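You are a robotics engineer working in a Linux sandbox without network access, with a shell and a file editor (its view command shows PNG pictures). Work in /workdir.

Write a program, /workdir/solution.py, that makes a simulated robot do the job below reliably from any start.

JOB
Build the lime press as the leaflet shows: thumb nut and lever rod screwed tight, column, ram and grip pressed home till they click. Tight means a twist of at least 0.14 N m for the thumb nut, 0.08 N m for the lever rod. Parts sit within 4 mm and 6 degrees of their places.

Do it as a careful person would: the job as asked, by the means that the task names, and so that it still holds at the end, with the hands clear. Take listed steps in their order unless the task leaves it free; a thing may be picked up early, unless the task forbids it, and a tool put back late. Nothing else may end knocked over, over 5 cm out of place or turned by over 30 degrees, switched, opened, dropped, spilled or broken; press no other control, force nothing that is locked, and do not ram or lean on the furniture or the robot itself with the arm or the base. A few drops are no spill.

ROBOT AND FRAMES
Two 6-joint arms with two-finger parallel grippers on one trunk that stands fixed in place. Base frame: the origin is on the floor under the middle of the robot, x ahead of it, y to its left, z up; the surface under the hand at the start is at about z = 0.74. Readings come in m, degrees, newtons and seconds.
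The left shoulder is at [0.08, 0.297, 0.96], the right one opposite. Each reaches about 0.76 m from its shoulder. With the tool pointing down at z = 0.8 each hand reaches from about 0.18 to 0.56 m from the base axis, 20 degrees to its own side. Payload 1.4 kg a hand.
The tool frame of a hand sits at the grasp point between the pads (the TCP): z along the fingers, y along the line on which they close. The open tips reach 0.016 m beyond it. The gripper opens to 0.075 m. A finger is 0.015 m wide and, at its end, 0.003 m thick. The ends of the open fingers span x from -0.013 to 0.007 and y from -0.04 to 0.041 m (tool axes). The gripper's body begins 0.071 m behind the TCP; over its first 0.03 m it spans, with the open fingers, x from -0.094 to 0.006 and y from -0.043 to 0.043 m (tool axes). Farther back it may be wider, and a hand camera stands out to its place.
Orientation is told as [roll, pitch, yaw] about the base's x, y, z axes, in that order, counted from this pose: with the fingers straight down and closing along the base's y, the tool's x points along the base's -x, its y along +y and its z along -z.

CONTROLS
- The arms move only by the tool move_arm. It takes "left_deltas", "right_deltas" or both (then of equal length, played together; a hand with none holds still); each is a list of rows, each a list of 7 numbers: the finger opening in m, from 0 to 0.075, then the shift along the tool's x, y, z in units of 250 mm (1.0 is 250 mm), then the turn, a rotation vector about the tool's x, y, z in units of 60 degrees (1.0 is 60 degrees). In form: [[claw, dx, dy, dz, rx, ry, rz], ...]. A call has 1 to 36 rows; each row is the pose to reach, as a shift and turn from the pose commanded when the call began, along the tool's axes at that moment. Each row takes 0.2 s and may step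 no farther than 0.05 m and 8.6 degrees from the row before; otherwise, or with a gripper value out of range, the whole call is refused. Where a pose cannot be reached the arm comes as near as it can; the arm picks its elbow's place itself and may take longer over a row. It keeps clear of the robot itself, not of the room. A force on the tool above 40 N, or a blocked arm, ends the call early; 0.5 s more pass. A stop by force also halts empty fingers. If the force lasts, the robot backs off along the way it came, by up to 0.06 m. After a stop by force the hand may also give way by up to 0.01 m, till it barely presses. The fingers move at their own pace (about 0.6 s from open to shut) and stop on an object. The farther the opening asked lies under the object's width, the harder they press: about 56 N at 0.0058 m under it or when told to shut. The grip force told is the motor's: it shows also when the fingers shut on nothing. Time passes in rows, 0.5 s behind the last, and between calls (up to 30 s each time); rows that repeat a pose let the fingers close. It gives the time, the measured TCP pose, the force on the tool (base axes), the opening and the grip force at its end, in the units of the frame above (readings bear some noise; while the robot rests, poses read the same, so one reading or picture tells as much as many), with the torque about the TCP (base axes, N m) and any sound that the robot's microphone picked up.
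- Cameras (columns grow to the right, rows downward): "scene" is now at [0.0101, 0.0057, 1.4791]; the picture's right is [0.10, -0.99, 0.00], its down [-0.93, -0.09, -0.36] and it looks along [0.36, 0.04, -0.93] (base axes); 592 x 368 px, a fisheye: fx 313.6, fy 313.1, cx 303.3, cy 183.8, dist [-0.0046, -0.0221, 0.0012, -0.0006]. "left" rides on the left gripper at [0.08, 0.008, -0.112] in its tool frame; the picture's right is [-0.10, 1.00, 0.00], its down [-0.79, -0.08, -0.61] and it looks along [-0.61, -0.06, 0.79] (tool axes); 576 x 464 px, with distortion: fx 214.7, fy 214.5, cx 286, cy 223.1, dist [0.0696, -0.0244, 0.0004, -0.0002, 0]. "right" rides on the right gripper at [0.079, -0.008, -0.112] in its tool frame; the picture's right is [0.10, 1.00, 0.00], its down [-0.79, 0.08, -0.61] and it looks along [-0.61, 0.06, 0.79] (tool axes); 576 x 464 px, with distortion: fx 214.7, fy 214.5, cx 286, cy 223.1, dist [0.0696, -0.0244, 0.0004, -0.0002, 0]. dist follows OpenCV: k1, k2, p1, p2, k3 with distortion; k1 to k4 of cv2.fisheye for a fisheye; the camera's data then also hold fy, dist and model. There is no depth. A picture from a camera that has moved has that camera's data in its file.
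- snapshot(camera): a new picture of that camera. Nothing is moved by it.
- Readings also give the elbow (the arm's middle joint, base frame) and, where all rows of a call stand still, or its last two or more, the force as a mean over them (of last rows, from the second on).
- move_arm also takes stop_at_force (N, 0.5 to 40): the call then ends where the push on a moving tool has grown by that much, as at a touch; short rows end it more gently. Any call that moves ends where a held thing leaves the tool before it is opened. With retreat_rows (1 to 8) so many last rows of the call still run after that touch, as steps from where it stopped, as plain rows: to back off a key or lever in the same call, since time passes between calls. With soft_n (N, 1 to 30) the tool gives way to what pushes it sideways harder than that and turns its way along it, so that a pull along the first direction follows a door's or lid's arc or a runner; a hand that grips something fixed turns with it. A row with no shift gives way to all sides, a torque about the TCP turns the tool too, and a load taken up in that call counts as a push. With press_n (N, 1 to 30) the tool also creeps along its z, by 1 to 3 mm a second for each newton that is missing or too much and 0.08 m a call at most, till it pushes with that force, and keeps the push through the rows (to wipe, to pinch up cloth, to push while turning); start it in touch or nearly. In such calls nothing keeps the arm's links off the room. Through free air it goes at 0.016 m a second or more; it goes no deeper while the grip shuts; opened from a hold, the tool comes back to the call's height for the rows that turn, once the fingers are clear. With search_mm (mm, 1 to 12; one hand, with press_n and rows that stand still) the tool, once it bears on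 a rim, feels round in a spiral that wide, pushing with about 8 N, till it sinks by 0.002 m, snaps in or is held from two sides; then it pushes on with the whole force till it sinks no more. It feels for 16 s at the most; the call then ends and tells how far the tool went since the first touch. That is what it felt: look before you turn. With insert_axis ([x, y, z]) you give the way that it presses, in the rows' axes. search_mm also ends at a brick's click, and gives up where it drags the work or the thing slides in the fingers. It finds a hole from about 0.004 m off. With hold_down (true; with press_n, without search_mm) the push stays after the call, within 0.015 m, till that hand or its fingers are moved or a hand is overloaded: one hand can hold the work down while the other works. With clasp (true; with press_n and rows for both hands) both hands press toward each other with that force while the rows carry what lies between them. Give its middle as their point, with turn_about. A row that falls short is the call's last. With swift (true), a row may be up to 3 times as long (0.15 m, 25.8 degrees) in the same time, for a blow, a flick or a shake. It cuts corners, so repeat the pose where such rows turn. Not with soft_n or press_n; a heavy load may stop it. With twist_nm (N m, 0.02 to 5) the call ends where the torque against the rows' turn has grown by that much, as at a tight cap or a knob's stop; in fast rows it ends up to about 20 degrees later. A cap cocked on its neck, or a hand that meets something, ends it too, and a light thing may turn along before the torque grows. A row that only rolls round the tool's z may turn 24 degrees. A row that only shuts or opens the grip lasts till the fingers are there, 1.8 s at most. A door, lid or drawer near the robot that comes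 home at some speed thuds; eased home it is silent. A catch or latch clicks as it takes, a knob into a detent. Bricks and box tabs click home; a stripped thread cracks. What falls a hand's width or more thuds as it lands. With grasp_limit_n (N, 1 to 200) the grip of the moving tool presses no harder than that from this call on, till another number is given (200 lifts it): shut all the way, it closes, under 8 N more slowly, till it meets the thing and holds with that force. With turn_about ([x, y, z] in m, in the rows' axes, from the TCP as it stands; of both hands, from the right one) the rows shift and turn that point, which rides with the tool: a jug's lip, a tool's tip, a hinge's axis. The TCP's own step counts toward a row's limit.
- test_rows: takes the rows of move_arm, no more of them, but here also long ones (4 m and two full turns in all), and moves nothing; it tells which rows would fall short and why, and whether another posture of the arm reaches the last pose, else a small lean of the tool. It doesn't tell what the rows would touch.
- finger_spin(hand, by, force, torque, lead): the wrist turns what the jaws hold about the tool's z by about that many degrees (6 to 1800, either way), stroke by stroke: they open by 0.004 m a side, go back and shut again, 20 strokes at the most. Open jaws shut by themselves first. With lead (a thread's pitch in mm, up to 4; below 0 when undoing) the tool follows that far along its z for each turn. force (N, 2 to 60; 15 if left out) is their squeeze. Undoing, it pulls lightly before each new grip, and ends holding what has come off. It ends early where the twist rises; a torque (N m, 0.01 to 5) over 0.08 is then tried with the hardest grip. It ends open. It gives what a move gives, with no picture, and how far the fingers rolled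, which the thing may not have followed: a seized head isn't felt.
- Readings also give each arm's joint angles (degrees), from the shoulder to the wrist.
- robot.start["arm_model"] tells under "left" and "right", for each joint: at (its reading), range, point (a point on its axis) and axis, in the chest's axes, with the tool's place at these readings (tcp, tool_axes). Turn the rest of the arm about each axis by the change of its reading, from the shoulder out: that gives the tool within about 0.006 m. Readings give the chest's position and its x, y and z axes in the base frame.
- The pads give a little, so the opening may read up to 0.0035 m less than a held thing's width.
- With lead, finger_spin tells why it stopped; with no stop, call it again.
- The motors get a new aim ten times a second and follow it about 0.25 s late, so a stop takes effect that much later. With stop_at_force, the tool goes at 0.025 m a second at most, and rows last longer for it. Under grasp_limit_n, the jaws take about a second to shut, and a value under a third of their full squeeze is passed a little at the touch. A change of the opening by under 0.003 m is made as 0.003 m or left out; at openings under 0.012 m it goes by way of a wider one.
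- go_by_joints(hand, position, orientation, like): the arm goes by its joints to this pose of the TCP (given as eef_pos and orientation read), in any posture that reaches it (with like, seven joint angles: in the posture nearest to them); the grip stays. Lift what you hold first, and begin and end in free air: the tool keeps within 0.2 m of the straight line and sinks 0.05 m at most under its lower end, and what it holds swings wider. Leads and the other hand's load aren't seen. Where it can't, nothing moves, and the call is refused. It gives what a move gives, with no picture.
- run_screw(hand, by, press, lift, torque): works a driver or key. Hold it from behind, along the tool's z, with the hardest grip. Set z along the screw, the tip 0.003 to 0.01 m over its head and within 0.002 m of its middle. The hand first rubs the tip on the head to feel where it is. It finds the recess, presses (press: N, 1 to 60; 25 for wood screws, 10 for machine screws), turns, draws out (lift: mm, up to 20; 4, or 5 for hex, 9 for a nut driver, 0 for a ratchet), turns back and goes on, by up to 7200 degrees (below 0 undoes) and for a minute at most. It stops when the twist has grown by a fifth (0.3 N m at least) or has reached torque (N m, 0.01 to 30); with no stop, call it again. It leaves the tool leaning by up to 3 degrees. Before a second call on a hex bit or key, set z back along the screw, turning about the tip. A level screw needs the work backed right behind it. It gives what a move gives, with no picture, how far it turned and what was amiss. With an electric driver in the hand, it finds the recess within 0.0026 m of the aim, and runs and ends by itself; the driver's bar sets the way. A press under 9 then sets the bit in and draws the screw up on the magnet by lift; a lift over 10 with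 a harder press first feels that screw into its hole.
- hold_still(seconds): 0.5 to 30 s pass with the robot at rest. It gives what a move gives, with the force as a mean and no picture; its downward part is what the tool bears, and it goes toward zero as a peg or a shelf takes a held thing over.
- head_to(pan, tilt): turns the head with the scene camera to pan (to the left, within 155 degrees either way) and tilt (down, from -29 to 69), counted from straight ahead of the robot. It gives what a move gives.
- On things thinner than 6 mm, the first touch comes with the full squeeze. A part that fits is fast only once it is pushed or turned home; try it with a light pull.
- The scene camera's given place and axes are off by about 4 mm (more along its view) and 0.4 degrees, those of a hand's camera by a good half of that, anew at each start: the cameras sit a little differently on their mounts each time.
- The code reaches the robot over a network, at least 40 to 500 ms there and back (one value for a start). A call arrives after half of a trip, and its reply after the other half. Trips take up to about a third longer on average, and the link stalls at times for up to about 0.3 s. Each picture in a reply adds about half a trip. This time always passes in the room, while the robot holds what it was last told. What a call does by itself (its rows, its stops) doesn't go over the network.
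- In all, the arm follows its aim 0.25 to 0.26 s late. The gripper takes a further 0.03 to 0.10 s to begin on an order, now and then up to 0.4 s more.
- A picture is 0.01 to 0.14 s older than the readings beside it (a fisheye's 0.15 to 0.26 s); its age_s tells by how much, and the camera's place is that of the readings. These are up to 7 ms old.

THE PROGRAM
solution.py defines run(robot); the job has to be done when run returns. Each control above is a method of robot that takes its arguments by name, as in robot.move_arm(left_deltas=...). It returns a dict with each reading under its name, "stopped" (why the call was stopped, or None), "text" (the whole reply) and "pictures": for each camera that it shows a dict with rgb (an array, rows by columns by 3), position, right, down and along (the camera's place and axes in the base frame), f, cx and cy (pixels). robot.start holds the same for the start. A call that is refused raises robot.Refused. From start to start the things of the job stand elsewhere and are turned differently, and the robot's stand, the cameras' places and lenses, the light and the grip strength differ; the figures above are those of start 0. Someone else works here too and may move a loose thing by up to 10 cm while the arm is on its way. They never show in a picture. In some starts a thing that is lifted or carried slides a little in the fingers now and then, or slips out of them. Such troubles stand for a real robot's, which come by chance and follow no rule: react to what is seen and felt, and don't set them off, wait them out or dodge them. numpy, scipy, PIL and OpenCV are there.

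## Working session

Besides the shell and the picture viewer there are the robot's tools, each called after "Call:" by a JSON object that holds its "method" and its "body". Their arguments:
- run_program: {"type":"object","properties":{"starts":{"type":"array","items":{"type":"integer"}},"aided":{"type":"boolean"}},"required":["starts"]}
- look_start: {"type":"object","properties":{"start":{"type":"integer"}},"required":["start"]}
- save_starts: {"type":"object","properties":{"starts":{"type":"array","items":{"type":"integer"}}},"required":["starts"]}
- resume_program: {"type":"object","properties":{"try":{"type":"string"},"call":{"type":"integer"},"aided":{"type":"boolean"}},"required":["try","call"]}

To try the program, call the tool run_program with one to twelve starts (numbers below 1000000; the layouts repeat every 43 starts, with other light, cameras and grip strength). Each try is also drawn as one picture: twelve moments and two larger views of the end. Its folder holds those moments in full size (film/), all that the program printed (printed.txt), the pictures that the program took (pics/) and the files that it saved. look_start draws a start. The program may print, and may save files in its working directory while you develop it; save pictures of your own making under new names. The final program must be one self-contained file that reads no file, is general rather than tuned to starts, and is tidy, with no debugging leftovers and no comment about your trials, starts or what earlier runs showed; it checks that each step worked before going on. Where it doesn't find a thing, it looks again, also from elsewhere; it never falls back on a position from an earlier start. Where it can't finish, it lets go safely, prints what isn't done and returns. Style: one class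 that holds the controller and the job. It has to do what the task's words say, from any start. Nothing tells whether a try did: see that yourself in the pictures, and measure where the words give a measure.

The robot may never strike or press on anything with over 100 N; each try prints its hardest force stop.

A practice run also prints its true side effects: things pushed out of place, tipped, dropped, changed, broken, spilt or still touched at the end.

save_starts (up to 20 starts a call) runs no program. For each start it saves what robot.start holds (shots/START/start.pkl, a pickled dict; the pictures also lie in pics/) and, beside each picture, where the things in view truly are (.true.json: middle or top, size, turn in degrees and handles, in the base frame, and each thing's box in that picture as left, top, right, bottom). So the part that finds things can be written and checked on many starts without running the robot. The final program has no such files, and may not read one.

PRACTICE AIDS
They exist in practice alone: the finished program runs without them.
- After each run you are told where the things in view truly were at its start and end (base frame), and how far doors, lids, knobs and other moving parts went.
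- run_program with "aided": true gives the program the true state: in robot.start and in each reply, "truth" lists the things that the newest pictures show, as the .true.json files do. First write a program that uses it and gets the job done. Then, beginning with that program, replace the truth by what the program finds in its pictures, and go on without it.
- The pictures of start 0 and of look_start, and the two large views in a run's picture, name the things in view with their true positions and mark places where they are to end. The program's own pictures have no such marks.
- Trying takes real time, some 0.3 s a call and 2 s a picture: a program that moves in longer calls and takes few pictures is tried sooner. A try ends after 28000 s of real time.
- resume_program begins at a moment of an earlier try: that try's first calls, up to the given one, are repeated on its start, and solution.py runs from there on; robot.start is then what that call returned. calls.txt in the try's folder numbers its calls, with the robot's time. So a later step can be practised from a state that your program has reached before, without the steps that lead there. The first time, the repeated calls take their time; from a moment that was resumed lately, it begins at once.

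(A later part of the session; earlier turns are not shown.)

```bash
cd /workdir && sed -n 1,330p src/e_job.py
```

```text
    # -------------------------------------------------------------- choosing how to hold a part

    def holds(self, name):
        """The ways to hold a part, each with the tool's pose in the part's frame."""
        spec, found = PARTS[name], []
        pitches = PITCHES + (-60, -75, -90, -105, -120) * int(tilt_of(self.things[name]) > 1)
        for (k, (x, y, z, floor, width, depth)), pitch, azimuth in itertools.product(
                enumerate(spec.grasps), pitches, range(0, 360, 90 if spec.symmetry else 15)):
            tool = tool_pose((x, y, z), azimuth * DEG, pitch * DEG) @ pose((MM, 0, -depth))
            tool[2, 3] += max(0, floor - apply(tool, finger_slices(0)[0, 0])[:, 2].min())
            hand = hand_balls(round(width + 0.002, 3))
            if (distance(SHAPES[name].solids, apply(tool, hand[:, :3])) - hand[:, 3]).min() > -0.5 * MM:
                found.append(Record(tool=tool, width=width, opening=min(OPEN, width + 0.02), pitch=pitch,
                                    kind=(k, pitch, azimuth if spec.symmetry == 1 else 0)))
        return found

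    def rate(self, arm, name, holds, place, lift):
        """How well each hold can reach a part at this place from above; minus infinity if it cannot."""
        tools = np.array([[shifted(place @ hold.tool, k * lift * UP) for k in (0, 0.3, 0.6, 1)] for hold in holds])
        q = self.solve(arm, tools)
        room = leeway(q).min(1)
        scores = np.full(len(holds), -np.inf)
        for opening in {hold.opening for hold in holds}:
            good = (room > 3 * DEG) & np.array([hold.opening == opening for hold in holds])
            if good.any():
                gap = self.clearance(arm, q[good].reshape(-1, 6), opening, without=[name], table=False, alone=True)
                gap = gap.reshape(-1, 4).min(1)
                centres, radii = self.balls(arm, q[good, 0], OPEN)
                over = np.minimum(centres[..., 2] - TABLE - np.where(radii > 7.5 * MM, 8 * MM, MM),
                                  distance(TRUNK.solids, centres) - 5 * MM) - radii
                worth = np.minimum(room[good] / (25 * DEG), 1) + np.minimum(gap / 0.02, 1)
                scores[good] = np.where((gap > 3 * MM) & (over.min(1) > 0), worth, -np.inf)
        lean = np.arctan2(-tools[:, 0, 2, 0], -tools[:, 0, 2, 2]) / DEG
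        for side, tool in self.mishaps:
            alike = np.einsum("nij,ij->n", tools[:, 0, :3, :3], tool[:3, :3]) > 1 + 2 * np.cos(25 * DEG)
            scores -= 0.5 * (side == arm.side) * alike * (norm(tools[:, 0, :3, 3] - tool[:3, 3]) < 0.1)
        return scores - np.abs(lean - 25) / 90 - 2 * np.abs(tools[:, 0, 2, 1])

    def seat(self, name):
        """Where a part belongs, given where its mate has come to sit."""
        spec = PARTS[name]
        if spec.mate not in self.built:
            return self.things["base"] @ spec.seat
        return self.things[spec.mate] @ inv(PARTS[spec.mate].seat) @ spec.seat

    def dropped_in(self, name):
        """Where a part comes to rest if it is let go in its mate."""
        return self.seat(name) @ pose((PARTS[name].catch * (not self.snapped) + max(0, self.unscrewed[name])) * UP)

    def ratings(self, name, holds, place, lift=LIFT):
        return [self.rate(arm, name, holds, place, lift) for arm in self.arms.values()]

    def pair(self, holds, takes, gives):
        """The best arm and holds for a move, from the ratings at both its ends."""
        best = Record(score=-np.inf)
        for arm, first, second in zip(self.arms.values(), takes, gives):
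            for kind in {hold.kind for hold, score in zip(holds, first) if np.isfinite(score)}:
                same = [k for k, hold in enumerate(holds) if hold.kind == kind]
                take, give = same[np.argmax(first[same])], same[np.argmax(second[same])]
                score = first[take] + second[give] + min(first[take], second[give])
                if score > best.score:
                    best = Record(score=score, arm=arm, take=holds[take], give=holds[give])
        return best

    def free_spots(self, name):
        """Places on the table with room around them, the best first."""
        base = self.things["base"]
        spots = bench_grid(self.bench, 0.03)[2:-2, 2:-2].reshape(-1, 3) + 0.005 * UP
        spots = spots[(spots[:, 0] > 0.27) & (spots[:, 0] < 0.52)]
        bodies = self.bodies(set(self.things) - {name}) + self.clutter
        room = np.min([distance(form.solids, apply(inv(T), spots)) for form, T in bodies], 0)
        worth = np.minimum(room, 0.14) - 0.15 * norm(spots[:, :2] - (0.36, np.clip(base[1, 3], -0.05, 0.05)))
        chosen = []
        for k in np.argsort(-worth):
            if room[k] > norm(SHAPES[name].size[:2]) / 2 + 0.015 and all(norm(spots[k] - s) > 0.08 for s in chosen):
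                chosen.append(spots[k])
        return chosen[:8]

    def lift(self, name):
        """How far a part has to rise to be well clear of what it stands in."""
        return 0.045 + SOCKETS[name] if name in self.racked else LIFT

    def foreseen(self, name, holds, place, lift=LIFT):
        """The ratings of holds as they will be at a part's turn, with the parts before it built in."""
        things = self.things
        before = itertools.takewhile(lambda other: other != name, PARTS)
        self.things = {**things, **{other: self.seat(other) for other in before if other not in self.built}}
        ratings = self.ratings(name, holds, place, lift)
        self.things = things
        return ratings

    def plan(self, name, early=False):
        """How to move a part next: to its seat, or else to a place on the table from where that can be done.

        early plans for a part whose turn has not come, and gives None if it can stay where it is till then.
        """
        holds, source, spec = self.holds(name), self.things[name], PARTS[name]
        takes = self.foreseen(name, holds, source, self.lift(name))
        gives = self.foreseen(name, holds, self.seat(name), spec.clear + 0.025)
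        best = self.pair(holds, takes, gives)
        best.stop = None
        if early and np.max(takes) > 1:
            return None
        if early:
            takes = self.ratings(name, holds, source)
        if best.score < 2.6 and name not in self.racked:
            lying = tilt_of(source) > 0.3
            rests = (source, np.eye(4)) if lying and name not in (*IN_HOLDER, "grip") else (source,)
            turns = range(0, 360 if lying else 360 // spec.symmetry if spec.symmetry else 1, 30)
            for spot, rest, turn in itertools.product(self.free_spots(name), rests, turns):
                stop = upright(*spot[:2], 0, turn * DEG) @ shifted(rest, -apply(rest, SHAPES[name].middle) * (1, 1, 0))
                stop[2, 3] += TABLE - apply(stop, SHAPES[name].skin)[:, 2].min()
                first = self.pair(holds, takes, self.ratings(name, holds, stop))
                if first.score - 0.5 > best.score:
                    then = self.pair(holds, self.foreseen(name, holds, stop), gives)
                    first.score, first.stop = min(first.score + 1, then.score) - 1.5, stop
                    best = max(best, first, key=lambda way: way.score)
        return None if early and best.stop is None else best

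    # -------------------------------------------------------------- taking a part

    def grasp(self, arm, name, hold):
        """Comes down on a part from above and shuts the fingers on it."""
        goal = self.things[name] @ hold.tool
        self.slide(arm, shifted(goal, (LIFT - 0.01) * UP))
        self.slide(arm, shifted(goal, MM * UP), learn=True)
        self.settle(arm, goal, within=0.8 * MM)
        if self.strain(arm) > TOUCH and norm((self.tool(arm) - goal)[:3, 3]) > 3.5 * MM:
            raise self.lose(name, f"the fingers do not get round the {name}")
        self.set_fingers(arm, 0.0, grasp_limit_n=PARTS[name].squeeze)
        if abs(self.width(arm) - hold.width + MM) > 4.5 * MM:
            raise self.lose(name, f"the fingers missed the {name}")
        source = self.things.pop(name)
        taken = twist(untwist(inv(self.tool(arm)) @ goal) * [1, 0, 1, 0, 1, 0]) @ inv(hold.tool)
        arm.held = Record(name=name, pose=taken, taken=taken, cov=IN_HAND, width=self.width(arm), source=source,
                          posture=arm.q, lift=self.lift(name), racked=self.racked.pop(name, None), troubles=0)
        deep = PARTS[name].entry - 4 * MM
        arm.held.entered = self.is_over_seat(arm) and self.height(arm) < deep > 8 * MM

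    def take(self, name, plan):
        """Picks a part up as planned; does not if a close look shows it elsewhere, or if it slides in the fingers."""
        arm, expected = plan.arm, self.things[name] @ plan.take.tool
        self.park(self.other(arm))
        arm.opening = plan.take.opening
        self.travel(arm, shifted(expected, LIFT * UP))
        self.sight_part(arm, name)
        change = untwist(inv(expected) @ self.things[name] @ plan.take.tool)
        if norm(change[:3]) > 12 * MM or norm(change[3:]) > 7 * DEG:
            return False
        self.grasp(arm, name, plan.take)
        held = arm.held
        if held.entered:
            return True
        self.raise_load(arm, held.source[2, 3] + held.lift)
        if held.racked is None and norm((held.pose - held.taken)[:3, 3]) > 0.012:
            self.put_back(arm)
            return False
        held.pose, held.taken = (T @ plan.take.tool @ inv(plan.give.tool) for T in (held.pose, held.taken))
        return True

    def raise_load(self, arm, level):
        """Lifts the held part straight up till a look shows it at this level."""
        for _ in range(3):
            rise = level - (self.tool(arm) @ arm.held.pose)[2, 3]
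            if rise < 0.01:
                break
            self.slide(arm, shifted(self.tool(arm), rise * UP), learn=True)
            seen = self.check_hold(arm, [self.look(arm)], {})
            if seen.slid:
                arm.held.pose, arm.held.cov = seen.pose, 0.3 * SLID
        arm.held.width = self.width(arm)

    def check_hold(self, arm, views, doubts, touching=False):
        """Measures the held part as it was and as if it had slid in the fingers; gives the likeliest result."""
        held, tool = arm.held, self.tool(arm)
        name, before, trust = held.name, held.pose, 0.1 / len(views)
        sinking = tool[:3, :3].T @ -UP * (1, 0, 1)
        guesses = [(before, held.cov + 0.15 * IN_HAND, trust), (held.taken, IN_HAND, 0.6 * trust)]
        guesses += [(shifted(before, depth * sinking), SLID, 0) for depth in np.arange(0, 0.05, 0.008)
                    if is_pinched(SHAPES[name], shifted(before, (depth - 4 * MM) * sinking), self.width(arm))]
        results = []
        for held.pose, cov, bonus in guesses:
            seen = self.measure(views, tool, {name: cov, **doubts}, arm if touching else None)
            seen.pose, seen.slid = inv(seen.places[arm.side]) @ seen.places[name], not bonus
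            results.append(seen)
            seen.worth = np.mean([(this.share + this.across) / 2 * min(1, 1.3 * this.count / max(first.count, 1))
                                  for this, first in zip(seen.fits[name], results[0].fits[name])])
            possible = bonus or seen.worth > 0.35 and is_pinched(SHAPES[name], seen.pose, self.width(arm))
            seen.rank = seen.worth + bonus if possible else 0
        held.pose = before
        return max(results, key=lambda seen: seen.rank)

    def release(self, arm, place, lift=LIFT):
        """Lets go of the held part, which is at this place, and rises."""
        held, tool = arm.held, self.tool(arm)
        self.things[held.name], arm.held = place, None
        self.set_fingers(arm, min(OPEN, held.width + 0.018))
        self.slide(arm, shifted(tool, lift * UP))

    def put_down(self, arm, goal, place, lift=LIFT):
        """Lowers the tool toward a pose till the held part stands at its place, and lets go."""
        self.travel(arm, shifted(goal, lift * UP))
        self.slide(arm, shifted(goal, (lift - 0.02) * UP), learn=True)
        self.settle(arm, shifted(goal, (lift - 0.02) * UP), within=MM)
        for height in np.arange(lift - 0.025, -0.008, -0.005):
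            self.slide(arm, shifted(goal, height * UP), 0.003)
            if self.strain(arm) > 0.75 * TOUCH:
                break
        self.release(arm, place)

    def put_back(self, arm):
        """Sets the held part down where it was taken."""
        held, arm.trim = arm.held, np.eye(4)
        self.put_down(arm, self.tool(arm, held.posture), held.source, held.lift)
        if held.racked is not None:
            self.racked[held.name] = held.racked

    def fetch(self, name, early=False):
        """Takes a part in a hold that also reaches its seat, setting it down and taking it anew if need be."""
        for _ in range(6):
            if self.carrier(name) in self.lost:
                self.search(self.carrier(name))
            plan = self.plan(name, early)
            if plan is None:
                return None
            if not np.isfinite(plan.score):
                raise self.lose(name, f"neither hand can bring the {name} to its place")
            if self.take(name, plan):
                if plan.stop is None:
                    return plan.arm
                self.put_down(plan.arm, plan.stop @ inv(plan.arm.held.pose), plan.stop)
        raise Trouble(f"the {name} cannot be brought into a good hold")

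    # -------------------------------------------------------------- fitting a part

    def watch(self, watcher, point):
        """Brings the free hand's camera to a new place from where it sees a point across the other's view."""
        arm = self.other(watcher)
        choices = self.viewpoints(watcher, point, (0.2, 0.25, 0.31), (35, 50, 65))
        if not len(choices):
            return
        eyes = (self.tool(watcher, choices) @ watcher.mount)[:, :3, 3] - point
        own = (self.tool(arm) @ arm.mount)[:3, 3] - point
        worth = np.abs(eyes[:, 0] * own[1] - eyes[:, 1] * own[0]) / norm(eyes) ** 1.5 / norm(own[:2])
        stack = point + np.linspace(0, 0.03, 4)[:, None] * UP
        for k, eye in enumerate(eyes + point):
            covered = [hidden(form.solids, apply(inv(T), stack), apply(inv(T), eye), 4 * MM)
                       for form, T in self.bodies() if distance(form.solids, apply(inv(T), point)) > 0.012]
            worth[k] *= (1 - 0.7 * np.any(covered, 0).mean()) * min(1, norm(choices[k] - watcher.q) / (20 * DEG))
        watcher.opening = OPEN
        for k in np.argsort(-worth)[:3]:
            try:
                self.travel(watcher, self.tool(watcher, choices[k]))
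                watcher.watching = True
                return
            except Trouble:
                continue

    def pictures(self, arm):
        """Pictures from this hand, and from the other if it watches."""
        return [self.look(camera) for camera in [arm] + [self.other(arm)] * self.other(arm).watching]

    def sight_load(self, arm, touching=False):
        """Measures the held part and its mate; tells whether the pictures bear the result out."""
        held, mate, doubts = arm.held, PARTS[arm.held.name].mate, {}
        if mate not in ("base", "column"):
            play = spread(np.array([0.4, 0.4, 0.2]), np.array([0.3, 0.3, 0.5 if PARTS[mate].symmetry else 0.01]))
            doubts[mate] = carried(play, inv(self.tool(arm)) @ self.things[mate])
        seen = self.check_hold(arm, self.pictures(arm), doubts, touching)
        if "base" not in seen.found and sum(each.count for each in seen.fits["base"]) > 200:
            raise self.lose("base", "the base is not where it was")
        self.believe(seen.places)
        held.cov = seen.doubts[held.name]
        return seen.worth > 0.33

    def height(self, arm):
        """How far the held part is above its seat."""
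        return (self.tool(arm) @ arm.held.pose)[2, 3] - self.seat(arm.held.name)[2, 3]

    def is_over_seat(self, arm):
        return norm((self.tool(arm) @ arm.held.pose - self.seat(arm.held.name))[:2, 3]) < 0.015

    def over_seat(self, arm, height):
        """The tool's pose with the held part this high above its seat."""
        return self.seat(arm.held.name) @ pose(height * UP) @ inv(arm.held.pose)

    def press(self, arm, force, rows=3):
        """Pushes down with this force, without moving aside."""
        push = self.push(arm, force, arm.q)
        arm.heading = np.clip(push / arm.friction, -1, 1) * [0, 1, 1, 0, 0, 0]
        goal = self.holding(arm, arm.q) + push + arm.heading * arm.friction
        self.send(arm, [*np.linspace(arm.aim, goal, rows + 1)[1:], goal])

    def probe(self, arm, aside):
        """Sets the held part down at its mate's mouth."""
        entry = PARTS[arm.held.name].entry
        entering = self.solve(arm, shifted(self.over_seat(arm, entry), aside))
        hover = self.tool(arm, self.dipped(entering, -3.5 * MM))
        self.slide(arm, hover, 0.004)
        self.settle(arm, hover, (hover @ arm.held.pose)[:3, 3], 0.5 * MM)
        self.drive(arm, np.linspace(arm.q, self.dipped(arm.q, self.height(arm) - entry + 4.5 * MM), 5)[1:])

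    def stir(self, arm, aside, radius, force=2.5):
        """Spirals out and back with a light push, so that a part that stands on a rim finds the opening."""
        tool = shifted(self.over_seat(arm, min(PARTS[arm.held.name].entry, self.height(arm))), aside)
        turn = np.linspace(0, 1, 28)[1:]
        reach = radius * np.minimum(0.3 + turn, 6 * (1 - turn))
        path = self.solve(arm, np.array([shifted(tool, r * np.array([np.cos(a), np.sin(a), 0]))
                                         for r, a in zip(reach, 6 * np.pi * turn)]))
        self.drive(arm, path, self.push(arm, force, arm.q))

    def sinks(self, arm):
        """Whether a light push takes the held part well into a deep mate."""
        spec = PARTS[arm.held.name]
        if spec.entry - spec.thread < 0.012:
            return False
        if spec.entry - self.height(arm) < 4 * MM:
            self.press(arm, 3.5)
        return spec.entry - self.height(arm) > 5.5 * MM

    def has_entered(self, arm):
        """Whether a look shows the held part inside the mouth of its mate."""
        trim = arm.trim
        self.sight_load(arm, touching=True)
        entered = PARTS[arm.held.name].entry - self.height(arm) > 3 * MM
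        arm.trim = arm.trim if entered else trim
        return entered

    def enter(self, arm):
```

```bash
cd /workdir && sed -n 330,570p src/e_job.py; cat src/z_run.py
```

```text
    def enter(self, arm):
        """Feels the held part into the mouth of its mate."""
        spec = PARTS[arm.held.name]
        for attempt in range(7):
            aside = np.r_[self.random.normal(0, 0.4 * MM * max(0, attempt - 1), 2), 0]
            self.probe(arm, aside)
            if self.sinks(arm):
                return
            if spec.entry < 0.012 and self.has_entered(arm):
                return
            self.stir(arm, aside, (3 + min(attempt, 2)) * MM)
            if self.sinks(arm) or self.has_entered(arm):
                return
            self.slide(arm, self.over_seat(arm, spec.entry + 6 * MM), 0.004)
            self.sight_load(arm)
        raise Trouble(f"the {arm.held.name} does not find its way in")

    def bring(self, arm):
        """Carries the held part over its mate and measures both."""
        spec = PARTS[arm.held.name]
        self.travel(arm, self.over_seat(arm, spec.clear + 0.025))
        for _ in range(3):
            self.watch(self.other(arm), apply(self.seat(arm.held.name), (spec.clear + 0.015) * UP))
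            if self.sight_load(arm):
                break
        else:
            raise Trouble(f"the {arm.held.name} does not show in the hand as it should")
        self.slide(arm, self.over_seat(arm, spec.clear + 0.009), 0.005, learn=True)
        self.sight_load(arm)
        if spec.clear > spec.entry:
            self.slide(arm, self.over_seat(arm, spec.entry + 0.006), 0.005)

    def lower(self, arm):
        """Slides the entered part down to its seat, its catch or its thread, rocking it where it sticks."""
        spec, force = PARTS[arm.held.name], 1.5
        rest = spec.catch + spec.thread
        for _ in range(14):
            height = self.height(arm)
            if height < rest + (1.5 if force < 5 else 4) * MM:
                return
            if force > 7:
                self.stir(arm, 0, 2.5 * MM, 4)
                self.sight_load(arm, touching=True)
                force = 3
                continue
            goal = max(rest, height - 0.03)
            self.slide(arm, self.over_seat(arm, goal), 0.006, push=self.push(arm, force, arm.q))
            force += min(3, 0.5 * max(0, self.height(arm) - goal) / MM)
        raise Trouble(f"the {arm.held.name} does not slide down")

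    def click(self, arm):
        """Presses the held part home, harder each time, till it snaps in."""
        self.set_fingers(arm, 0.0, grasp_limit_n=200)
        for force in (9, 14, 19, 24, 30):
            if self.snapped:
                break
            self.press(arm, force)
        self.press(arm, 0)
        if not self.snapped:
            raise Trouble(f"the {arm.held.name} does not click")

    # -------------------------------------------------------------- screwing

    def swung(self, arm, angles, height):
        """Joint angles with the held part over its seat, turned about its axis by each of these angles."""
        seat = self.seat(arm.held.name)
        return self.solve(arm, np.array([seat @ upright(0, 0, height, a) @ inv(arm.held.pose) for a in angles]))

    def swing_room(self, arm):
        """How far the hand can turn with the part to either side."""
        angles = np.arange(-70, 71, 5) * DEG
        q = self.swung(arm, angles, 0.002)
        good = leeway(q) > 8 * DEG
        good[good] = self.clearance(arm, q[good], arm.held.width + 0.014, without=["column", "gear head"]) > 0.006
        middle = len(angles) // 2
        below, above = np.argmin(np.r_[good[middle - 1::-1], False]), np.argmin(np.r_[good[middle + 1:], False])
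        return angles[middle - below], angles[middle + above]

    def turn_of(self, arm):
        return yaw_of(inv(self.seat(arm.held.name)) @ self.tool(arm) @ arm.held.pose)

    def swing(self, arm, goal, force=0):
        """Turns the hand about the part's axis; gives the twist that it feels against tightening."""
        start, height = self.turn_of(arm), max(0, self.unscrewed[arm.held.name])
        path = self.swung(arm, np.linspace(start, goal, 2 + int(abs(goal - start) / (6 * DEG)))[1:], height)
        self.drive(arm, path, np.array([self.push(arm, force, q) for q in path]))
        return self.reply[arm.side + "_moment"][2]

    def regrip(self, arm, angle, squeeze):
        """Lets go of a screw, turns back and takes it anew."""
        self.set_fingers(arm, arm.held.width + 0.014)
        self.swing(arm, angle)
        goal = self.tool(arm, self.swung(arm, [angle], max(0, self.unscrewed[arm.held.name]))[0])
        if norm(self.tool(arm)[:3, 3] - goal[:3, 3]) > 2 * MM:
            bias = arm.bias.copy()
            self.settle(arm, goal, within=1.2 * MM)
            arm.bias = bias
        self.set_fingers(arm, 0.0, grasp_limit_n=squeeze)
        if abs(self.width(arm) - arm.held.width) > 3.5 * MM:
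            raise Trouble(f"the fingers lost the {arm.held.name}")

    def wind(self, arm, goal):
        """Turns the gripped screw on, with a light push till its thread has taken; gives the twist felt."""
        name, start = arm.held.name, self.turn_of(arm)
        felt = self.swing(arm, goal, 1.5 * (PARTS[name].thread - self.unscrewed[name] < LEAD * np.pi))
        self.unscrewed[name] -= LEAD * (start - self.turn_of(arm))
        return felt

    def screw(self, arm):
        """Runs the entered part down its thread stroke by stroke, near the end in small steps, till it is tight."""
        name, spec = arm.held.name, PARTS[arm.held.name]
        low, high = self.swing_room(arm)
        idle, felt = [IDLE_TWIST] * 3, [0] * 25
        self.unscrewed[name] = max(self.unscrewed[name], 0)
        while self.unscrewed[name] > -6 * np.pi * LEAD:
            rising, strokes_end = felt[-1] > 0.07, self.unscrewed[name] / LEAD - (high - low)
            if self.turn_of(arm) < low + 3 * DEG:
                self.regrip(arm, high, 200 if rising or strokes_end < 70 * DEG else 25)
            step = 3 * DEG if rising else 8 * DEG if strokes_end < 50 * DEG else np.pi
            felt.append(self.wind(arm, max(low, self.turn_of(arm) - step)) - np.median(idle))
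            if not rising and felt[-1] < 0.07:
                idle.append(felt[-1] + np.median(idle))
            if min(felt[-2:]) > 2.5 * spec.tight or np.percentile(felt[-25:], 10) > spec.tight:
                return
        raise Trouble(f"the {name} does not get tight")

    # -------------------------------------------------------------- building

    def is_seated(self, arm, name):
        """Measures a part that was let go on the press and tells whether it sits in its place."""
        spec, form, seat = PARTS[name], SHAPES[name], self.seat(name)
        doubt = spread(np.array([1.5, 1.5, 2.5]), np.array([3.5, 3.5, 1 if spec.symmetry else 0.01]))
        for attempt in range(3):
            if attempt:
                self.watch(self.other(arm), apply(seat, form.middle))
            views, tries = self.pictures(arm), []
            for self.things[name] in (seat, self.things[name]):
                tries.append(self.measure(views, seat, {name: doubt}))
            seen = max(tries, key=lambda seen: sum(each.share for each in seen.fits[name]))
            off = apply(seen.places[name], form.skin) - apply(seat, form.skin)
            if name in seen.found and off[:, 2].max() < 3.5 * MM and norm(off.mean(0)) < 6 * MM:
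                self.believe(seen.places)
                return True
        self.things[name] = shifted(seat, max(0, off[:, 2].mean()) * UP)
        return False

    def install(self, name):
        """Brings a part into its seat, makes it fast if it clicks or screws, and lets go."""
        spec = PARTS[name]
        if "base" in self.lost:
            self.search("base")
        arm = next((arm for arm in self.arms.values() if arm.held), None) or self.fetch(name)
        if not arm.held.entered:
            self.bring(arm)
            self.enter(arm)
            arm.held.entered = True
        self.lower(arm)
        if spec.catch:
            self.click(arm)
        if spec.thread:
            self.screw(arm)
        self.release(arm, self.tool(arm) @ arm.held.pose, 0.05)
        if not self.is_seated(arm, name):
            if not (spec.catch or spec.thread):
                raise Trouble(f"the {name} does not sit in its place")
            self.things[name] = self.seat(name)
        self.built[name], self.snapped = inv(self.things["base"]) @ self.things[name], False

    def check_grip(self, arm):
        """Shuts the fingers on what they should hold; opens them if that is gone, or if they hold nothing."""
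        held = arm.held
        if held:
            self.set_fingers(arm, 0.0, grasp_limit_n=PARTS[held.name].squeeze)
        if held and self.width(arm) < min(held.width / 2, 7 * MM):
            self.things[held.name], arm.held = self.dropped_in(held.name) if held.entered else held.source, None
            if not held.entered:
                self.lost.add(held.name)
        if not arm.held and not arm.opening:
            self.set_fingers(arm, min(OPEN, (held.width if held else self.width(arm)) + 0.02))

    def recover(self, arm):
        """Brings an arm into a safe state after trouble; after the second with one hold, it gives that hold up."""
        self.mishaps.append((arm.side, self.tool(arm)))
        self.check_grip(arm)
        held = arm.held
        if held:
            held.troubles += 1
        if held and held.entered:
            with contextlib.suppress(Trouble):
                self.sight_load(arm, touching=True)
            spec, height = PARTS[held.name], self.height(arm)
            if "base" in self.lost or held.troubles > 1 and height < spec.catch + spec.thread + 4 * MM:
                self.release(arm, self.dropped_in(held.name))
            elif held.troubles > 1:
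                self.slide(arm, self.over_seat(arm, spec.clear + 0.02), 0.006)
                held.entered = False
            return
        if self.clearance(arm, arm.q[None], load=self.load(arm))[0] < 0.012 or self.strain(arm) > TOUCH:
            self.slide(arm, shifted(self.tool(arm), 0.045 * UP))
        if held and held.troubles > 1 and held.racked is None:
            self.put_back(arm)

    def persist(self, step, *arguments):
        """Tries a step several times, putting things in order after each failure."""
        for tries_left in range(7, -1, -1):
            try:
                return step(*arguments)
            except (Trouble, self.robot.Refused) as trouble:
                print("Trouble:", trouble)
                for arm in self.arms.values():
                    with contextlib.suppress(Trouble, self.robot.Refused):
                        self.recover(arm)
                if not tries_left:
                    raise

    def leave(self, arm):
        """Lets go of what the hand still holds, where it cannot fall, and clears the way."""
        if arm.held and arm.held.entered:
            self.release(arm, self.tool(arm) @ arm.held.pose)
        elif arm.held:
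            self.put_back(arm)
        self.park(arm)

    def build(self):
        """Does the whole job, or tells what is left of it."""
        try:
            self.survey()
            for name in PARTS:
                if name not in self.racked:
                    self.persist(self.fetch, name, True)
            for name in PARTS:
                self.persist(self.install, name)
        except (Trouble, self.robot.Refused) as trouble:
            print(f"Giving up, because {trouble}. Not fitted:", ", ".join(n for n in PARTS if n not in self.built))
        for arm in self.arms.values():
            with contextlib.suppress(Trouble, self.robot.Refused):
                self.persist(self.leave, arm)


def run(robot):
    PressBuilder(robot).build()
```

```bash
cd /workdir && cat src/e_find.py; cat dev/devbot.py dev/x13.py dev/build.sh dev/tr.py
```

```text
    # -------------------------------------------------------------- finding things

    def overview(self, pan=0):
        """A picture of the table from the head, with the arms blocked out."""
        if abs(self.reply["head pan, tilt"] - np.array([pan, 58])).max() > 1:
            self.take_reply(self.robot.head_to(pan=pan, tilt=58))
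            self.take_reply(self.robot.hold_still(seconds=0.5))
        view = make_view(self.robot.snapshot(camera="scene")["pictures"]["scene"])
        for arm in self.arms.values():
            block_out_hand(view, self.tool(arm), self.width(arm))
        return view

    def guesses(self, view, name, toppled=False):
        """The poses in which a thing best explains the patches that nothing else does."""
        base, form, material = self.bench, SHAPES[name], MATERIAL.get(name, "steel")
        shown = open_table(view, base, [*self.bodies(set(self.things) - set(self.group(name))), (TRUNK, np.eye(4))])
        if shown.mean() < 0.03:
            return []
        symmetry = PARTS[name].symmetry if name in PARTS else 1
        rests = resting_poses(form, symmetry)
        rests = rests if toppled else rests[1:2] if name == "grip" else rests[:1]
        found = []
        for patch, rest in itertools.product(patches(materials(view, base)[material] & shown), rests):
            span = 360 if abs(rest[2, 2]) < 0.99 else 360 // symmetry if symmetry else 1
            laid = [(*overlay(view, patch, shown, form, upright(0, 0, 0, yaw * DEG) @ rest,
                              0.005 if material == "steel" else np.inf), yaw) for yaw in range(0, span, 10)]
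            for _ in range(3):
                overlap, T, yaw = max(laid, key=lambda guess: guess[0], default=(0, None, 0))
                if overlap > 0.35 and (name != "holder" or T[:3, 0] @ (T - base)[:3, 3] > 0):
                    found.append(Record(overlap=overlap, pose=T))
                laid = [guess for guess in laid if abs(wrap(guess[2] - yaw, span)) > 25]
        return sorted(found, key=lambda guess: -guess.overlap)[:12]

    def resting_doubt(self, name, T, mm):
        """Covariance for a thing that can only shift and turn on what it rests on."""
        spins = name not in PARTS or PARTS[name].symmetry or abs(T[2, 2]) < 0.99
        return spread(np.array([mm, mm, 0.1]), np.array([0.01, 0.01, 1.5 * mm if spins else 0.01]))

    def confirm(self, name, T, views):
        """Refines a pose in the hand pictures that show it best; gives it with the share of its edges found."""
        form, others = SHAPES[name], self.bodies(set(self.things) - set(self.group(name)))
        rays = [view.pose[:3, 3] - apply(T, form.middle) for view in views]
        worth = [len(visible_edges(view, [(form, T)], others)) * abs(ray[2]) ** 0.5 / norm(ray) ** 1.5
                 for view, ray in zip(views, rays)]
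        cov, shares = self.resting_doubt(name, T, 6), []
        for k in np.argsort(worth)[::-1][:4]:
            frame, prior = pose(apply(T, form.middle)), cov + spread(1.3, 0.1)
            bodies = [(SHAPES[each], T @ at) for each, at in self.group(name).items()]
            seen = fit(views[k], bodies, frame, prior, others)
            if seen.count:
                gain = cov @ np.linalg.inv(prior)
                T = nudged(T, frame, gain @ seen.step)
                cov = cov - gain @ (prior - np.linalg.inv(seen.info + np.linalg.inv(prior))) @ gain.T
                shares.append(seen.share)
        return Record(pose=T, share=sum(shares) / max(len(shares), min(2, len(views))))

    def best_guess(self, name, guesses, views):
        """The guess that the hand pictures bear out best, with a score; its pose is None if none is good."""
        best = Record(score=0.5, pose=None)
        for guess in guesses if views else ():
            seen = self.confirm(name, guess.pose, views)
            if seen.share + 0.3 * guess.overlap > best.score and seen.share > 0.28:
                best = Record(score=seen.share + 0.3 * guess.overlap, pose=seen.pose)
        return best

    def group(self, name):
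        """The things that move along with this one, and their places on it."""
        return {name: np.eye(4), **{"holder": self.racked, "base": self.built}.get(name, {})}

    def carrier(self, name):
        return "holder" if name in self.racked else name

    def lose(self, name, why):
        """Notes that a thing has to be searched for; gives the trouble to raise."""
        self.lost.add(self.carrier(name))
        return Trouble(why)

    def note(self, name, T):
        """Records where a thing is, if that is known."""
        if T is not None:
            self.things.update({each: T @ at for each, at in self.group(name).items()})

    def survey(self):
        """Finds the base, calibrates both arms on it and finds all the parts."""
        for arm in self.arms.values():
            self.find_fingers(arm, self.robot.start["pictures"][arm.side])
            self.anchor(arm)
            self.slide(arm, tool_pose((*self.tool(arm)[:2, 3], 1.05), 0, 30 * DEG), 0.03)
        for arm in self.arms.values():
            self.park(arm)
        for pan in (0, 15, -15):
            view = self.overview(pan)
            base = find_base(view)
            if base is not None:
                break
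        else:
            raise Trouble("the base is nowhere to be seen")
        self.bench = self.things["base"] = base
        self.note("leaflet", find_leaflet(view, base))
        for guess in self.guesses(view, "holder")[:1]:
            self.note("holder", guess.pose)
        self.clutter, pictures = [(NEIGHBOURS, base), (shape([box(400, 450, 0, 40, 140, 40)]), base)], []
        for arm in self.arms.values():
            pictures += self.calibrate(arm)
            self.park(arm)
        self.clutter.pop()
        view = self.overview(pan)
        for name in LOOSE:
            self.note(name, self.best_guess(name, self.guesses(view, name), pictures).pose)
        for name in LOOSE:
            if name not in self.things:
                self.persist(self.search, name)

    def peek(self, point):
        """Pictures of a point from each free hand that gets there."""
        views = []
        for arm in (arm for arm in self.arms.values() if not arm.held):
            choices = self.viewpoints(arm, point, (0.24, 0.3, 0.38), (-15, 0, 15, 30, 45, 60))
            eyes = (self.tool(arm, choices) @ arm.mount)[:, :3, 3] - point if len(choices) else np.zeros((0, 3))
            for k in np.argsort(-eyes[:, 2] / norm(eyes) ** 2)[:3]:
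                try:
                    arm.opening = OPEN
                    self.travel(arm, self.tool(arm, choices[k]))
                except Trouble:
                    continue
                views.append(self.look(arm))
                self.park(arm)
                break
        return views

    def haunts(self, name):
        """Where a lost thing may be apart from the bare table: at its last place, in the holder or on the press."""
        places = [self.things[name]] if name in self.things else []
        if name in IN_HOLDER:
            places.append(self.things["holder"] @ IN_HOLDER[name])
        if name in PARTS and len(self.built) == list(PARTS).index(name):
            places.append(self.dropped_in(name))
        return [Record(overlap=0.5, pose=T) for T in places]

    def search(self, name):
        """Looks for a thing that is not where it was, from the head and then from near by at each likely spot."""
        for arm in self.arms.values():
            self.park(arm)
        best, middle = Record(score=0, pose=None), SHAPES[name].middle
        for pan in (0, 12, -12):
            guesses, spots = self.guesses(self.overview(pan), name, name in PARTS), []
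            guesses = sorted(guesses + self.haunts(name), key=lambda guess: -guess.overlap)
            for spot in [apply(guess.pose, middle) for guess in guesses] + [apply(self.bench, (0.1, 0, 0))]:
                if best.score > 0.62 or len(spots) > 4 or any(norm(spot - other) < 0.08 for other in spots):
                    continue
                spots.append(spot)
                views = self.peek(spot)
                near = guesses + [guess for view in views for guess in self.guesses(view, name, name in PARTS)]
                near = [guess for guess in near if norm(apply(guess.pose, middle) - spot) < 0.14]
                best = max(best, self.best_guess(name, near, views), key=lambda guess: guess.score)
            if best.pose is not None:
                break
        else:
            raise Trouble(f"the {name} is nowhere to be seen")
        self.note(name, best.pose)
        self.lost.discard(name)
        if name in IN_HOLDER and norm((self.things["holder"] @ IN_HOLDER[name] - best.pose)[:3, 3]) < 0.012:
            self.racked[name] = IN_HOLDER[name]

    def sight_part(self, arm, name):
        """Measures a resting part, and the hand against it, from close by."""
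        view, loose = self.look(arm), self.carrier(name)
        T, tries = self.things[loose], []
        frame = pose(apply(T, SHAPES[loose].middle))
        doubts = {loose: self.resting_doubt(loose, T, 4) + spread(np.array([0, 0, 1.5]), 0.3)}
        doubts.setdefault(name, carried(spread(np.array([1, 1, 0.3]), 0.3), inv(frame) @ self.things[name]))
        for turn in (0, 30, -30) if name == "sleeve" else (0, 180) if tilt_of(T) > 1 else (0,):
            self.note(loose, nudged(T, frame, np.r_[np.zeros(5), turn * DEG]))
            tries.append(self.measure([view], frame, doubts))
        self.note(loose, T)
        seen = max(tries, key=lambda seen: seen.fits[loose][0].share)
        if seen.fits[loose][0].share < RECOGNISED[MATERIAL.get(loose, "steel")]:
            raise self.lose(name, f"the {loose} is not where it was")
        self.believe(seen.places)


# ================= development layer
import pickle, base64, time, traceback, sys
np.set_printoptions(precision=2, suppress=True, linewidth=200)
TRUE = {'press base': 'base', 'square column': 'column', 'juice cup': 'cup', 'ring arm': 'ring arm', 'funnel': 'funnel', 'strainer cone': 'strainer',
        'pressing dome': 'dome', 'spacer sleeve': 'sleeve', 'gear head': 'gear head', 'thumb nut': 'nut', 'ram': 'ram', 'lever rod': 'rod', 'lever grip': 'grip', 'parts holder': 'holder', 'leaflet': 'leaflet'}
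MID = {'ring arm': (-46, 0), 'gear head': (-36, -11)}
U = np.array([1e3, 1e3, 1e3, 57.3, 57.3, 57.3])
def true_pose(t):
    n = TRUE[t['name']]; yaw = (t['yaw'] + (0 if n == 'holder' else 90)) * DEG
    if n == 'grip' and t['foot_top_z'][1] - t['foot_top_z'][0] < 0.04:
        return pose(t['centre'], rotation((0, 0, yaw)) @ rotation((0, np.pi / 2, 0))) @ pose((0, 0, -0.027))
    return upright(*t['centre'][:2], t['foot_top_z'][0], yaw) @ pose((*(-np.array(MID.get(n, (0, 0))) * MM), 0))
class Spy:
    def __init__(s, robot): s.r = robot; s.start = robot.start; s.Refused = robot.Refused; s.n = 0; s.truth = {}; s.note(robot.start); s.trace = []
    def note(s, r):
        for t in r.get('truth') or []:
            if t['name'] in TRUE and not (t['name'] in ('parts holder', 'leaflet') and t['centre'][1] > 0.33): s.truth[TRUE[t['name']]] = dict(t, n=s.n)
    def __getattr__(s, k):
        def call(**kw):
            r = getattr(s.r, k)(**kw); s.n += 1; s.note(r)
            extra = [l for l in r['text'].split('\n') if not l.startswith(('left', 'right', 'chest', 'head', 'time', 'stops so'))] if k != 'snapshot' else []
            if 'out of reach' in r['text']: extra = [l for l in r['text'].split('\n') if 'reach' in l]
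            if extra: log('   >>', s.n, extra)
            return r
        return call
TRACE = []
LOG = open('log.txt', 'w')
def log(*a): print(*a, file=LOG, flush=True)
class Dev(PressBuilder):
    keep = True
    def __init__(s, robot):
        super().__init__(Spy(robot))
    def look(s, arm):
        v = super().look(arm)
        if s.keep: s.dump(v, arm.side)
        return v
    def overview(s, pan=0):
        v = super().overview(pan); s.dump(v, 'scene'); return v
    def dump(s, v, side):
        pickle.dump(dict(view={k: x for k, x in vars(v).items() if k not in ('tones', 'arm')}, side=side, state={k: x for k, x in vars(s).items() if k not in ('robot', 'reply', 'trace')}, why=sys._getframe(3).f_code.co_name + ' ' + sys._getframe(2).f_code.co_name, widths={k: x for k, x in s.reply.items() if 'width' in k}, things=dict(s.things), truth={k: t for k, t in s.robot.truth.items() if t['n'] == s.robot.n},
                         arms={h: (s.tool(a), s.width(a), a.held and dict(vars(a.held))) for h, a in s.arms.items()}), open(f'v{s.robot.n:04d}.pkl', 'wb'))
    def fit_things(s, view, names, frame, cov, places=None):
        r = super().fit_things(view, names, frame, cov, places); s.fits = getattr(s, 'fits', []) + ['%s%.0f/%d' % (names[0][:2] if names[0] != 'base' else 'P', r.share * 100, r.count)]; return r
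    def send(s, arm, aims, **options):
        q0 = arm.q
        try: return super().send(arm, aims, **options)
        finally: TRACE.append(dict(n=s.robot.n, side=arm.side, who=sys._getframe(2).f_code.co_name, q0=q0, aim=arm.aim, q=arm.q, heading=arm.heading, bias=arm.bias.copy(), friction=arm.friction, F=s.reply[arm.side + '_contact_force'], M=s.reply[arm.side + '_moment'], w=s.width(arm), grip=s.reply[arm.side + '_gripper_force'], held=arm.held and (arm.held.name, arm.held.pose), tool=s.tool(arm)))
    def check_hold(s, arm, views, doubts, touching=False):
        before = arm.held.pose; r = super().check_hold(arm, views, doubts, touching); s.flush(); n = arm.held.name; t = s.robot.truth.get(n)
        s.fits = ['%s%.0f/%d' % (k[:2], f.share * 100, f.count) for k, fs in r.fits.items() for f in fs] + ['worth %.2f' % r.worth]
        off = apply(inv(s.things['base']) @ r.places[n], SHAPES[n].middle) - apply(inv(s.true_base()), t['centre']) if t and t['n'] >= s.robot.n - 1 else np.zeros(3)
        if r.slid or norm(off) > 0.005 or r.worth < 0.36: log('   HOLD', s.robot.n, len(views), n, 'slid' if r.slid else 'same', short(untwist(r.pose @ inv(before)) * U), 'error', short(off * 1e3), t and t['tilt'], ' '.join(s.fits))
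        return r
    def flush(s):
        f, s.fits = getattr(s, 'fits', []), []
        return ' '.join(f[-10:])
    def save(s, tag):
        pickle.dump(TRACE, open('trace.pkl', 'wb')); state = {k: v for k, v in vars(s).items() if k not in ('robot', 'reply')}
        pickle.dump(state, open(f"state_{tag.replace(' ', '')}_{s.robot.n}.pkl", 'wb')); log('== state', tag, s.robot.n, 't', s.reply.get('time_s'))
    @classmethod
    def resumed(cls, robot, blob, n):
        s = cls.__new__(cls); vars(s).update(pickle.loads(base64.b64decode(blob))); s.robot = Spy(robot); s.robot.n = n; s.reply = robot.start
        if 'left_eef_pos' not in s.reply: s.take_reply(s.robot.hold_still(seconds=0.5))
        return s
    def true_base(s):
        b = s.bench; return upright(round(b[0, 3] / 0.05 + 0.1) * 0.05 - 0.005, round((b[1, 3] - 0.03) / 0.05) * 0.05 + 0.03, TABLE)
    def error(s, n):
        t = s.robot.truth.get(n)
        if t is None or n not in s.things: return None
        return short((apply(inv(s.things['base']) @ s.things[n], SHAPES[n].middle) - apply(inv(s.true_base()), t['centre'])) * 1e3) + ('' if t['n'] >= s.robot.n - 1 else 'old')
    def survey(s):
        if 'base' in s.things: return
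        super().survey(); s.flush(); log('survey', {n: s.error(n) for n in LOOSE}, 'leaflet' in s.things); s.save('survey')
    def sight_load(s, arm, touching=False):
        s.flush(); r = super().sight_load(arm, touching); log('   load', s.robot.n, 'touch' * touching, 'est', s.where(arm), 'true', s.true_off(arm.held.name), s.flush()); return r
    def where(s, arm): return short(untwist(inv(s.things['base'] @ PARTS[arm.held.name].seat) @ s.tool(arm) @ arm.held.pose) * U)
    def true_off(s, n):
        t = s.robot.truth.get(n)
        if t is None or t['n'] < s.robot.n - 1: return None
        return '%s yaw %d tilt %d' % (short((inv(s.true_base() @ PARTS[n].seat) @ np.r_[t['centre'], 1])[:3] * 1e3 - (*MID.get(n, (0, 0)), SHAPES[n].size[2] * 500)), t['yaw'] + 90, t['tilt'])
    def confirm(s, name, T, views):
        r = super().confirm(name, T, views); s.fits = getattr(s, 'fits', []) + ['%s~%.2f' % (name, r.share)]; return r
    def sight_part(s, arm, name):
        before = s.error(name); s.flush()
        try: super().sight_part(arm, name)
        finally: log('   part', s.robot.n, name, 'error', before, '->', s.error(name), s.flush())
    def search(s, name):
        log('   search', name, s.robot.n, s.error(name)); s.save('search'); super().search(name); log('   found', s.error(name), 'tilt %.0f' % (tilt_of(s.things[name]) / DEG), 'true tilt', s.robot.truth.get(name, {}).get('tilt'), s.flush())
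    def tell(s, arm, tag, pic=False):
        log('  ', tag, s.robot.n, s.where(arm), 'F', s.reply[arm.side + '_contact_force'], 'w', s.width(arm), *((s.look(s.other(arm)) and s.true_off(arm.held.name),) if pic else ()))
    def plan(s, name, early=False):
        t = time.process_time(); p = super().plan(name, early)
        if p and np.isfinite(p.score): log('---', name, 'early' * early, p.arm.side, p.take.kind, 'score %.1f' % p.score, 'stop', None if p.stop is None else short(untwist(p.stop) * U), 'cpu %.1f' % (time.process_time() - t), 't', s.reply.get('time_s'))
        return p
    def probe(s, arm, aside):
        super().probe(arm, aside); s.tell(arm, 'probe')
    def sinks(s, arm):
        r = super().sinks(arm)
        return r
    def stir(s, arm, *a, **k):
        super().stir(arm, *a, **k); s.tell(arm, 'stir')
    def lower(s, arm):
        s.save(arm.held.name + 'in'); super().lower(arm); s.tell(arm, 'lowered')
    def wind(s, arm, goal):
        m = super().wind(arm, goal)
        log('   swing %.0f h %.2f' % (goal / DEG, s.unscrewed[arm.held.name] * 1e3), s.where(arm), 'M %.2f' % m, s.reply[arm.side + '_contact_force'], 'w', s.width(arm), s.true_off(arm.held.name))
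        return m
    def screw(s, arm):
        super().screw(arm); log('   swing tight'); log('   tight', s.robot.n, '%.2f' % (s.unscrewed[arm.held.name] * 1e3), s.reply[arm.side + '_moment'][2])
    def put_down(s, arm, *a):
        n = arm.held.name; super().put_down(arm, *a); log('   put down', s.robot.n, n)
    def press(s, arm, force, rows=3):
        r = super().press(arm, force, rows); s.tell(arm, 'press %g' % force); return r
    def is_seated(s, arm, name):
        s.flush(); r = super().is_seated(arm, name)
        log('   seated', name, r, short(untwist(inv(s.things['base'] @ PARTS[name].seat) @ s.things[name]) * U), 'true', s.true_off(name), s.flush()); return r
    def recover(s, arm):
        if arm.side == 'left': log('!!! trouble', s.robot.n, sys.exc_info()[1]); s.save('trouble')
        super().recover(arm)
    def install(s, name):
        if name in s.built: return
        super().install(name); s.save(name)
def short(v): return '[' + ' '.join('%.1f' % x for x in v) + ']'
def begin(robot):
    return Dev.resumed(robot, BLOB, CALL) if BLOB else Dev(robot)
def run(robot):
    s = begin(robot)
    try: s.build()
    except Exception: log(traceback.format_exc()); print('CRASH')
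    print('built', len(s.built)); s.save('end'); s.overview(); log('END', s.reply['time_s'], {n: s.true_off(n) for n in PARTS})
#!/bin/bash
# build.sh experiment.py [state.pkl]
cd /workdir; cat src/[a-z]_*.py dev/devbot.py > solution.py
if [ -n "$2" ]; then n=$(basename $2 .pkl | sed 's/.*_//'); echo "BLOB='$(base64 -w0 $2)'; CALL=$n" >> solution.py; else echo "BLOB=None" >> solution.py; fi
cat $1 >> solution.py; python3 -m py_compile solution.py
from core import *
def trace(run): return pickle.load(open(f'runs/{run}/trace.pkl','rb'))
if __name__=='__main__':
    run,a,b=sys.argv[1],int(sys.argv[2]),int(sys.argv[3])
    T={int(l.split()[0]):l.split()[1] for l in open(f'runs/{run}/calls.txt') if l.split()[0].isdigit()}
    np.set_printoptions(precision=1)
    for t in trace(run):
        if a<=t['n']<=b: print(t['n'],T.get(t['n']),t['side'][0],t['who'][:8].ljust(8),'tcp',t['tool'][:3,3]*1e3,'lag',(t['aim']-t['q'])/DEG,'F',t['F'],'w %.1f g %.0f'%(t['w']*1e3,t['grip']),t['held'] and t['held'][0])
```

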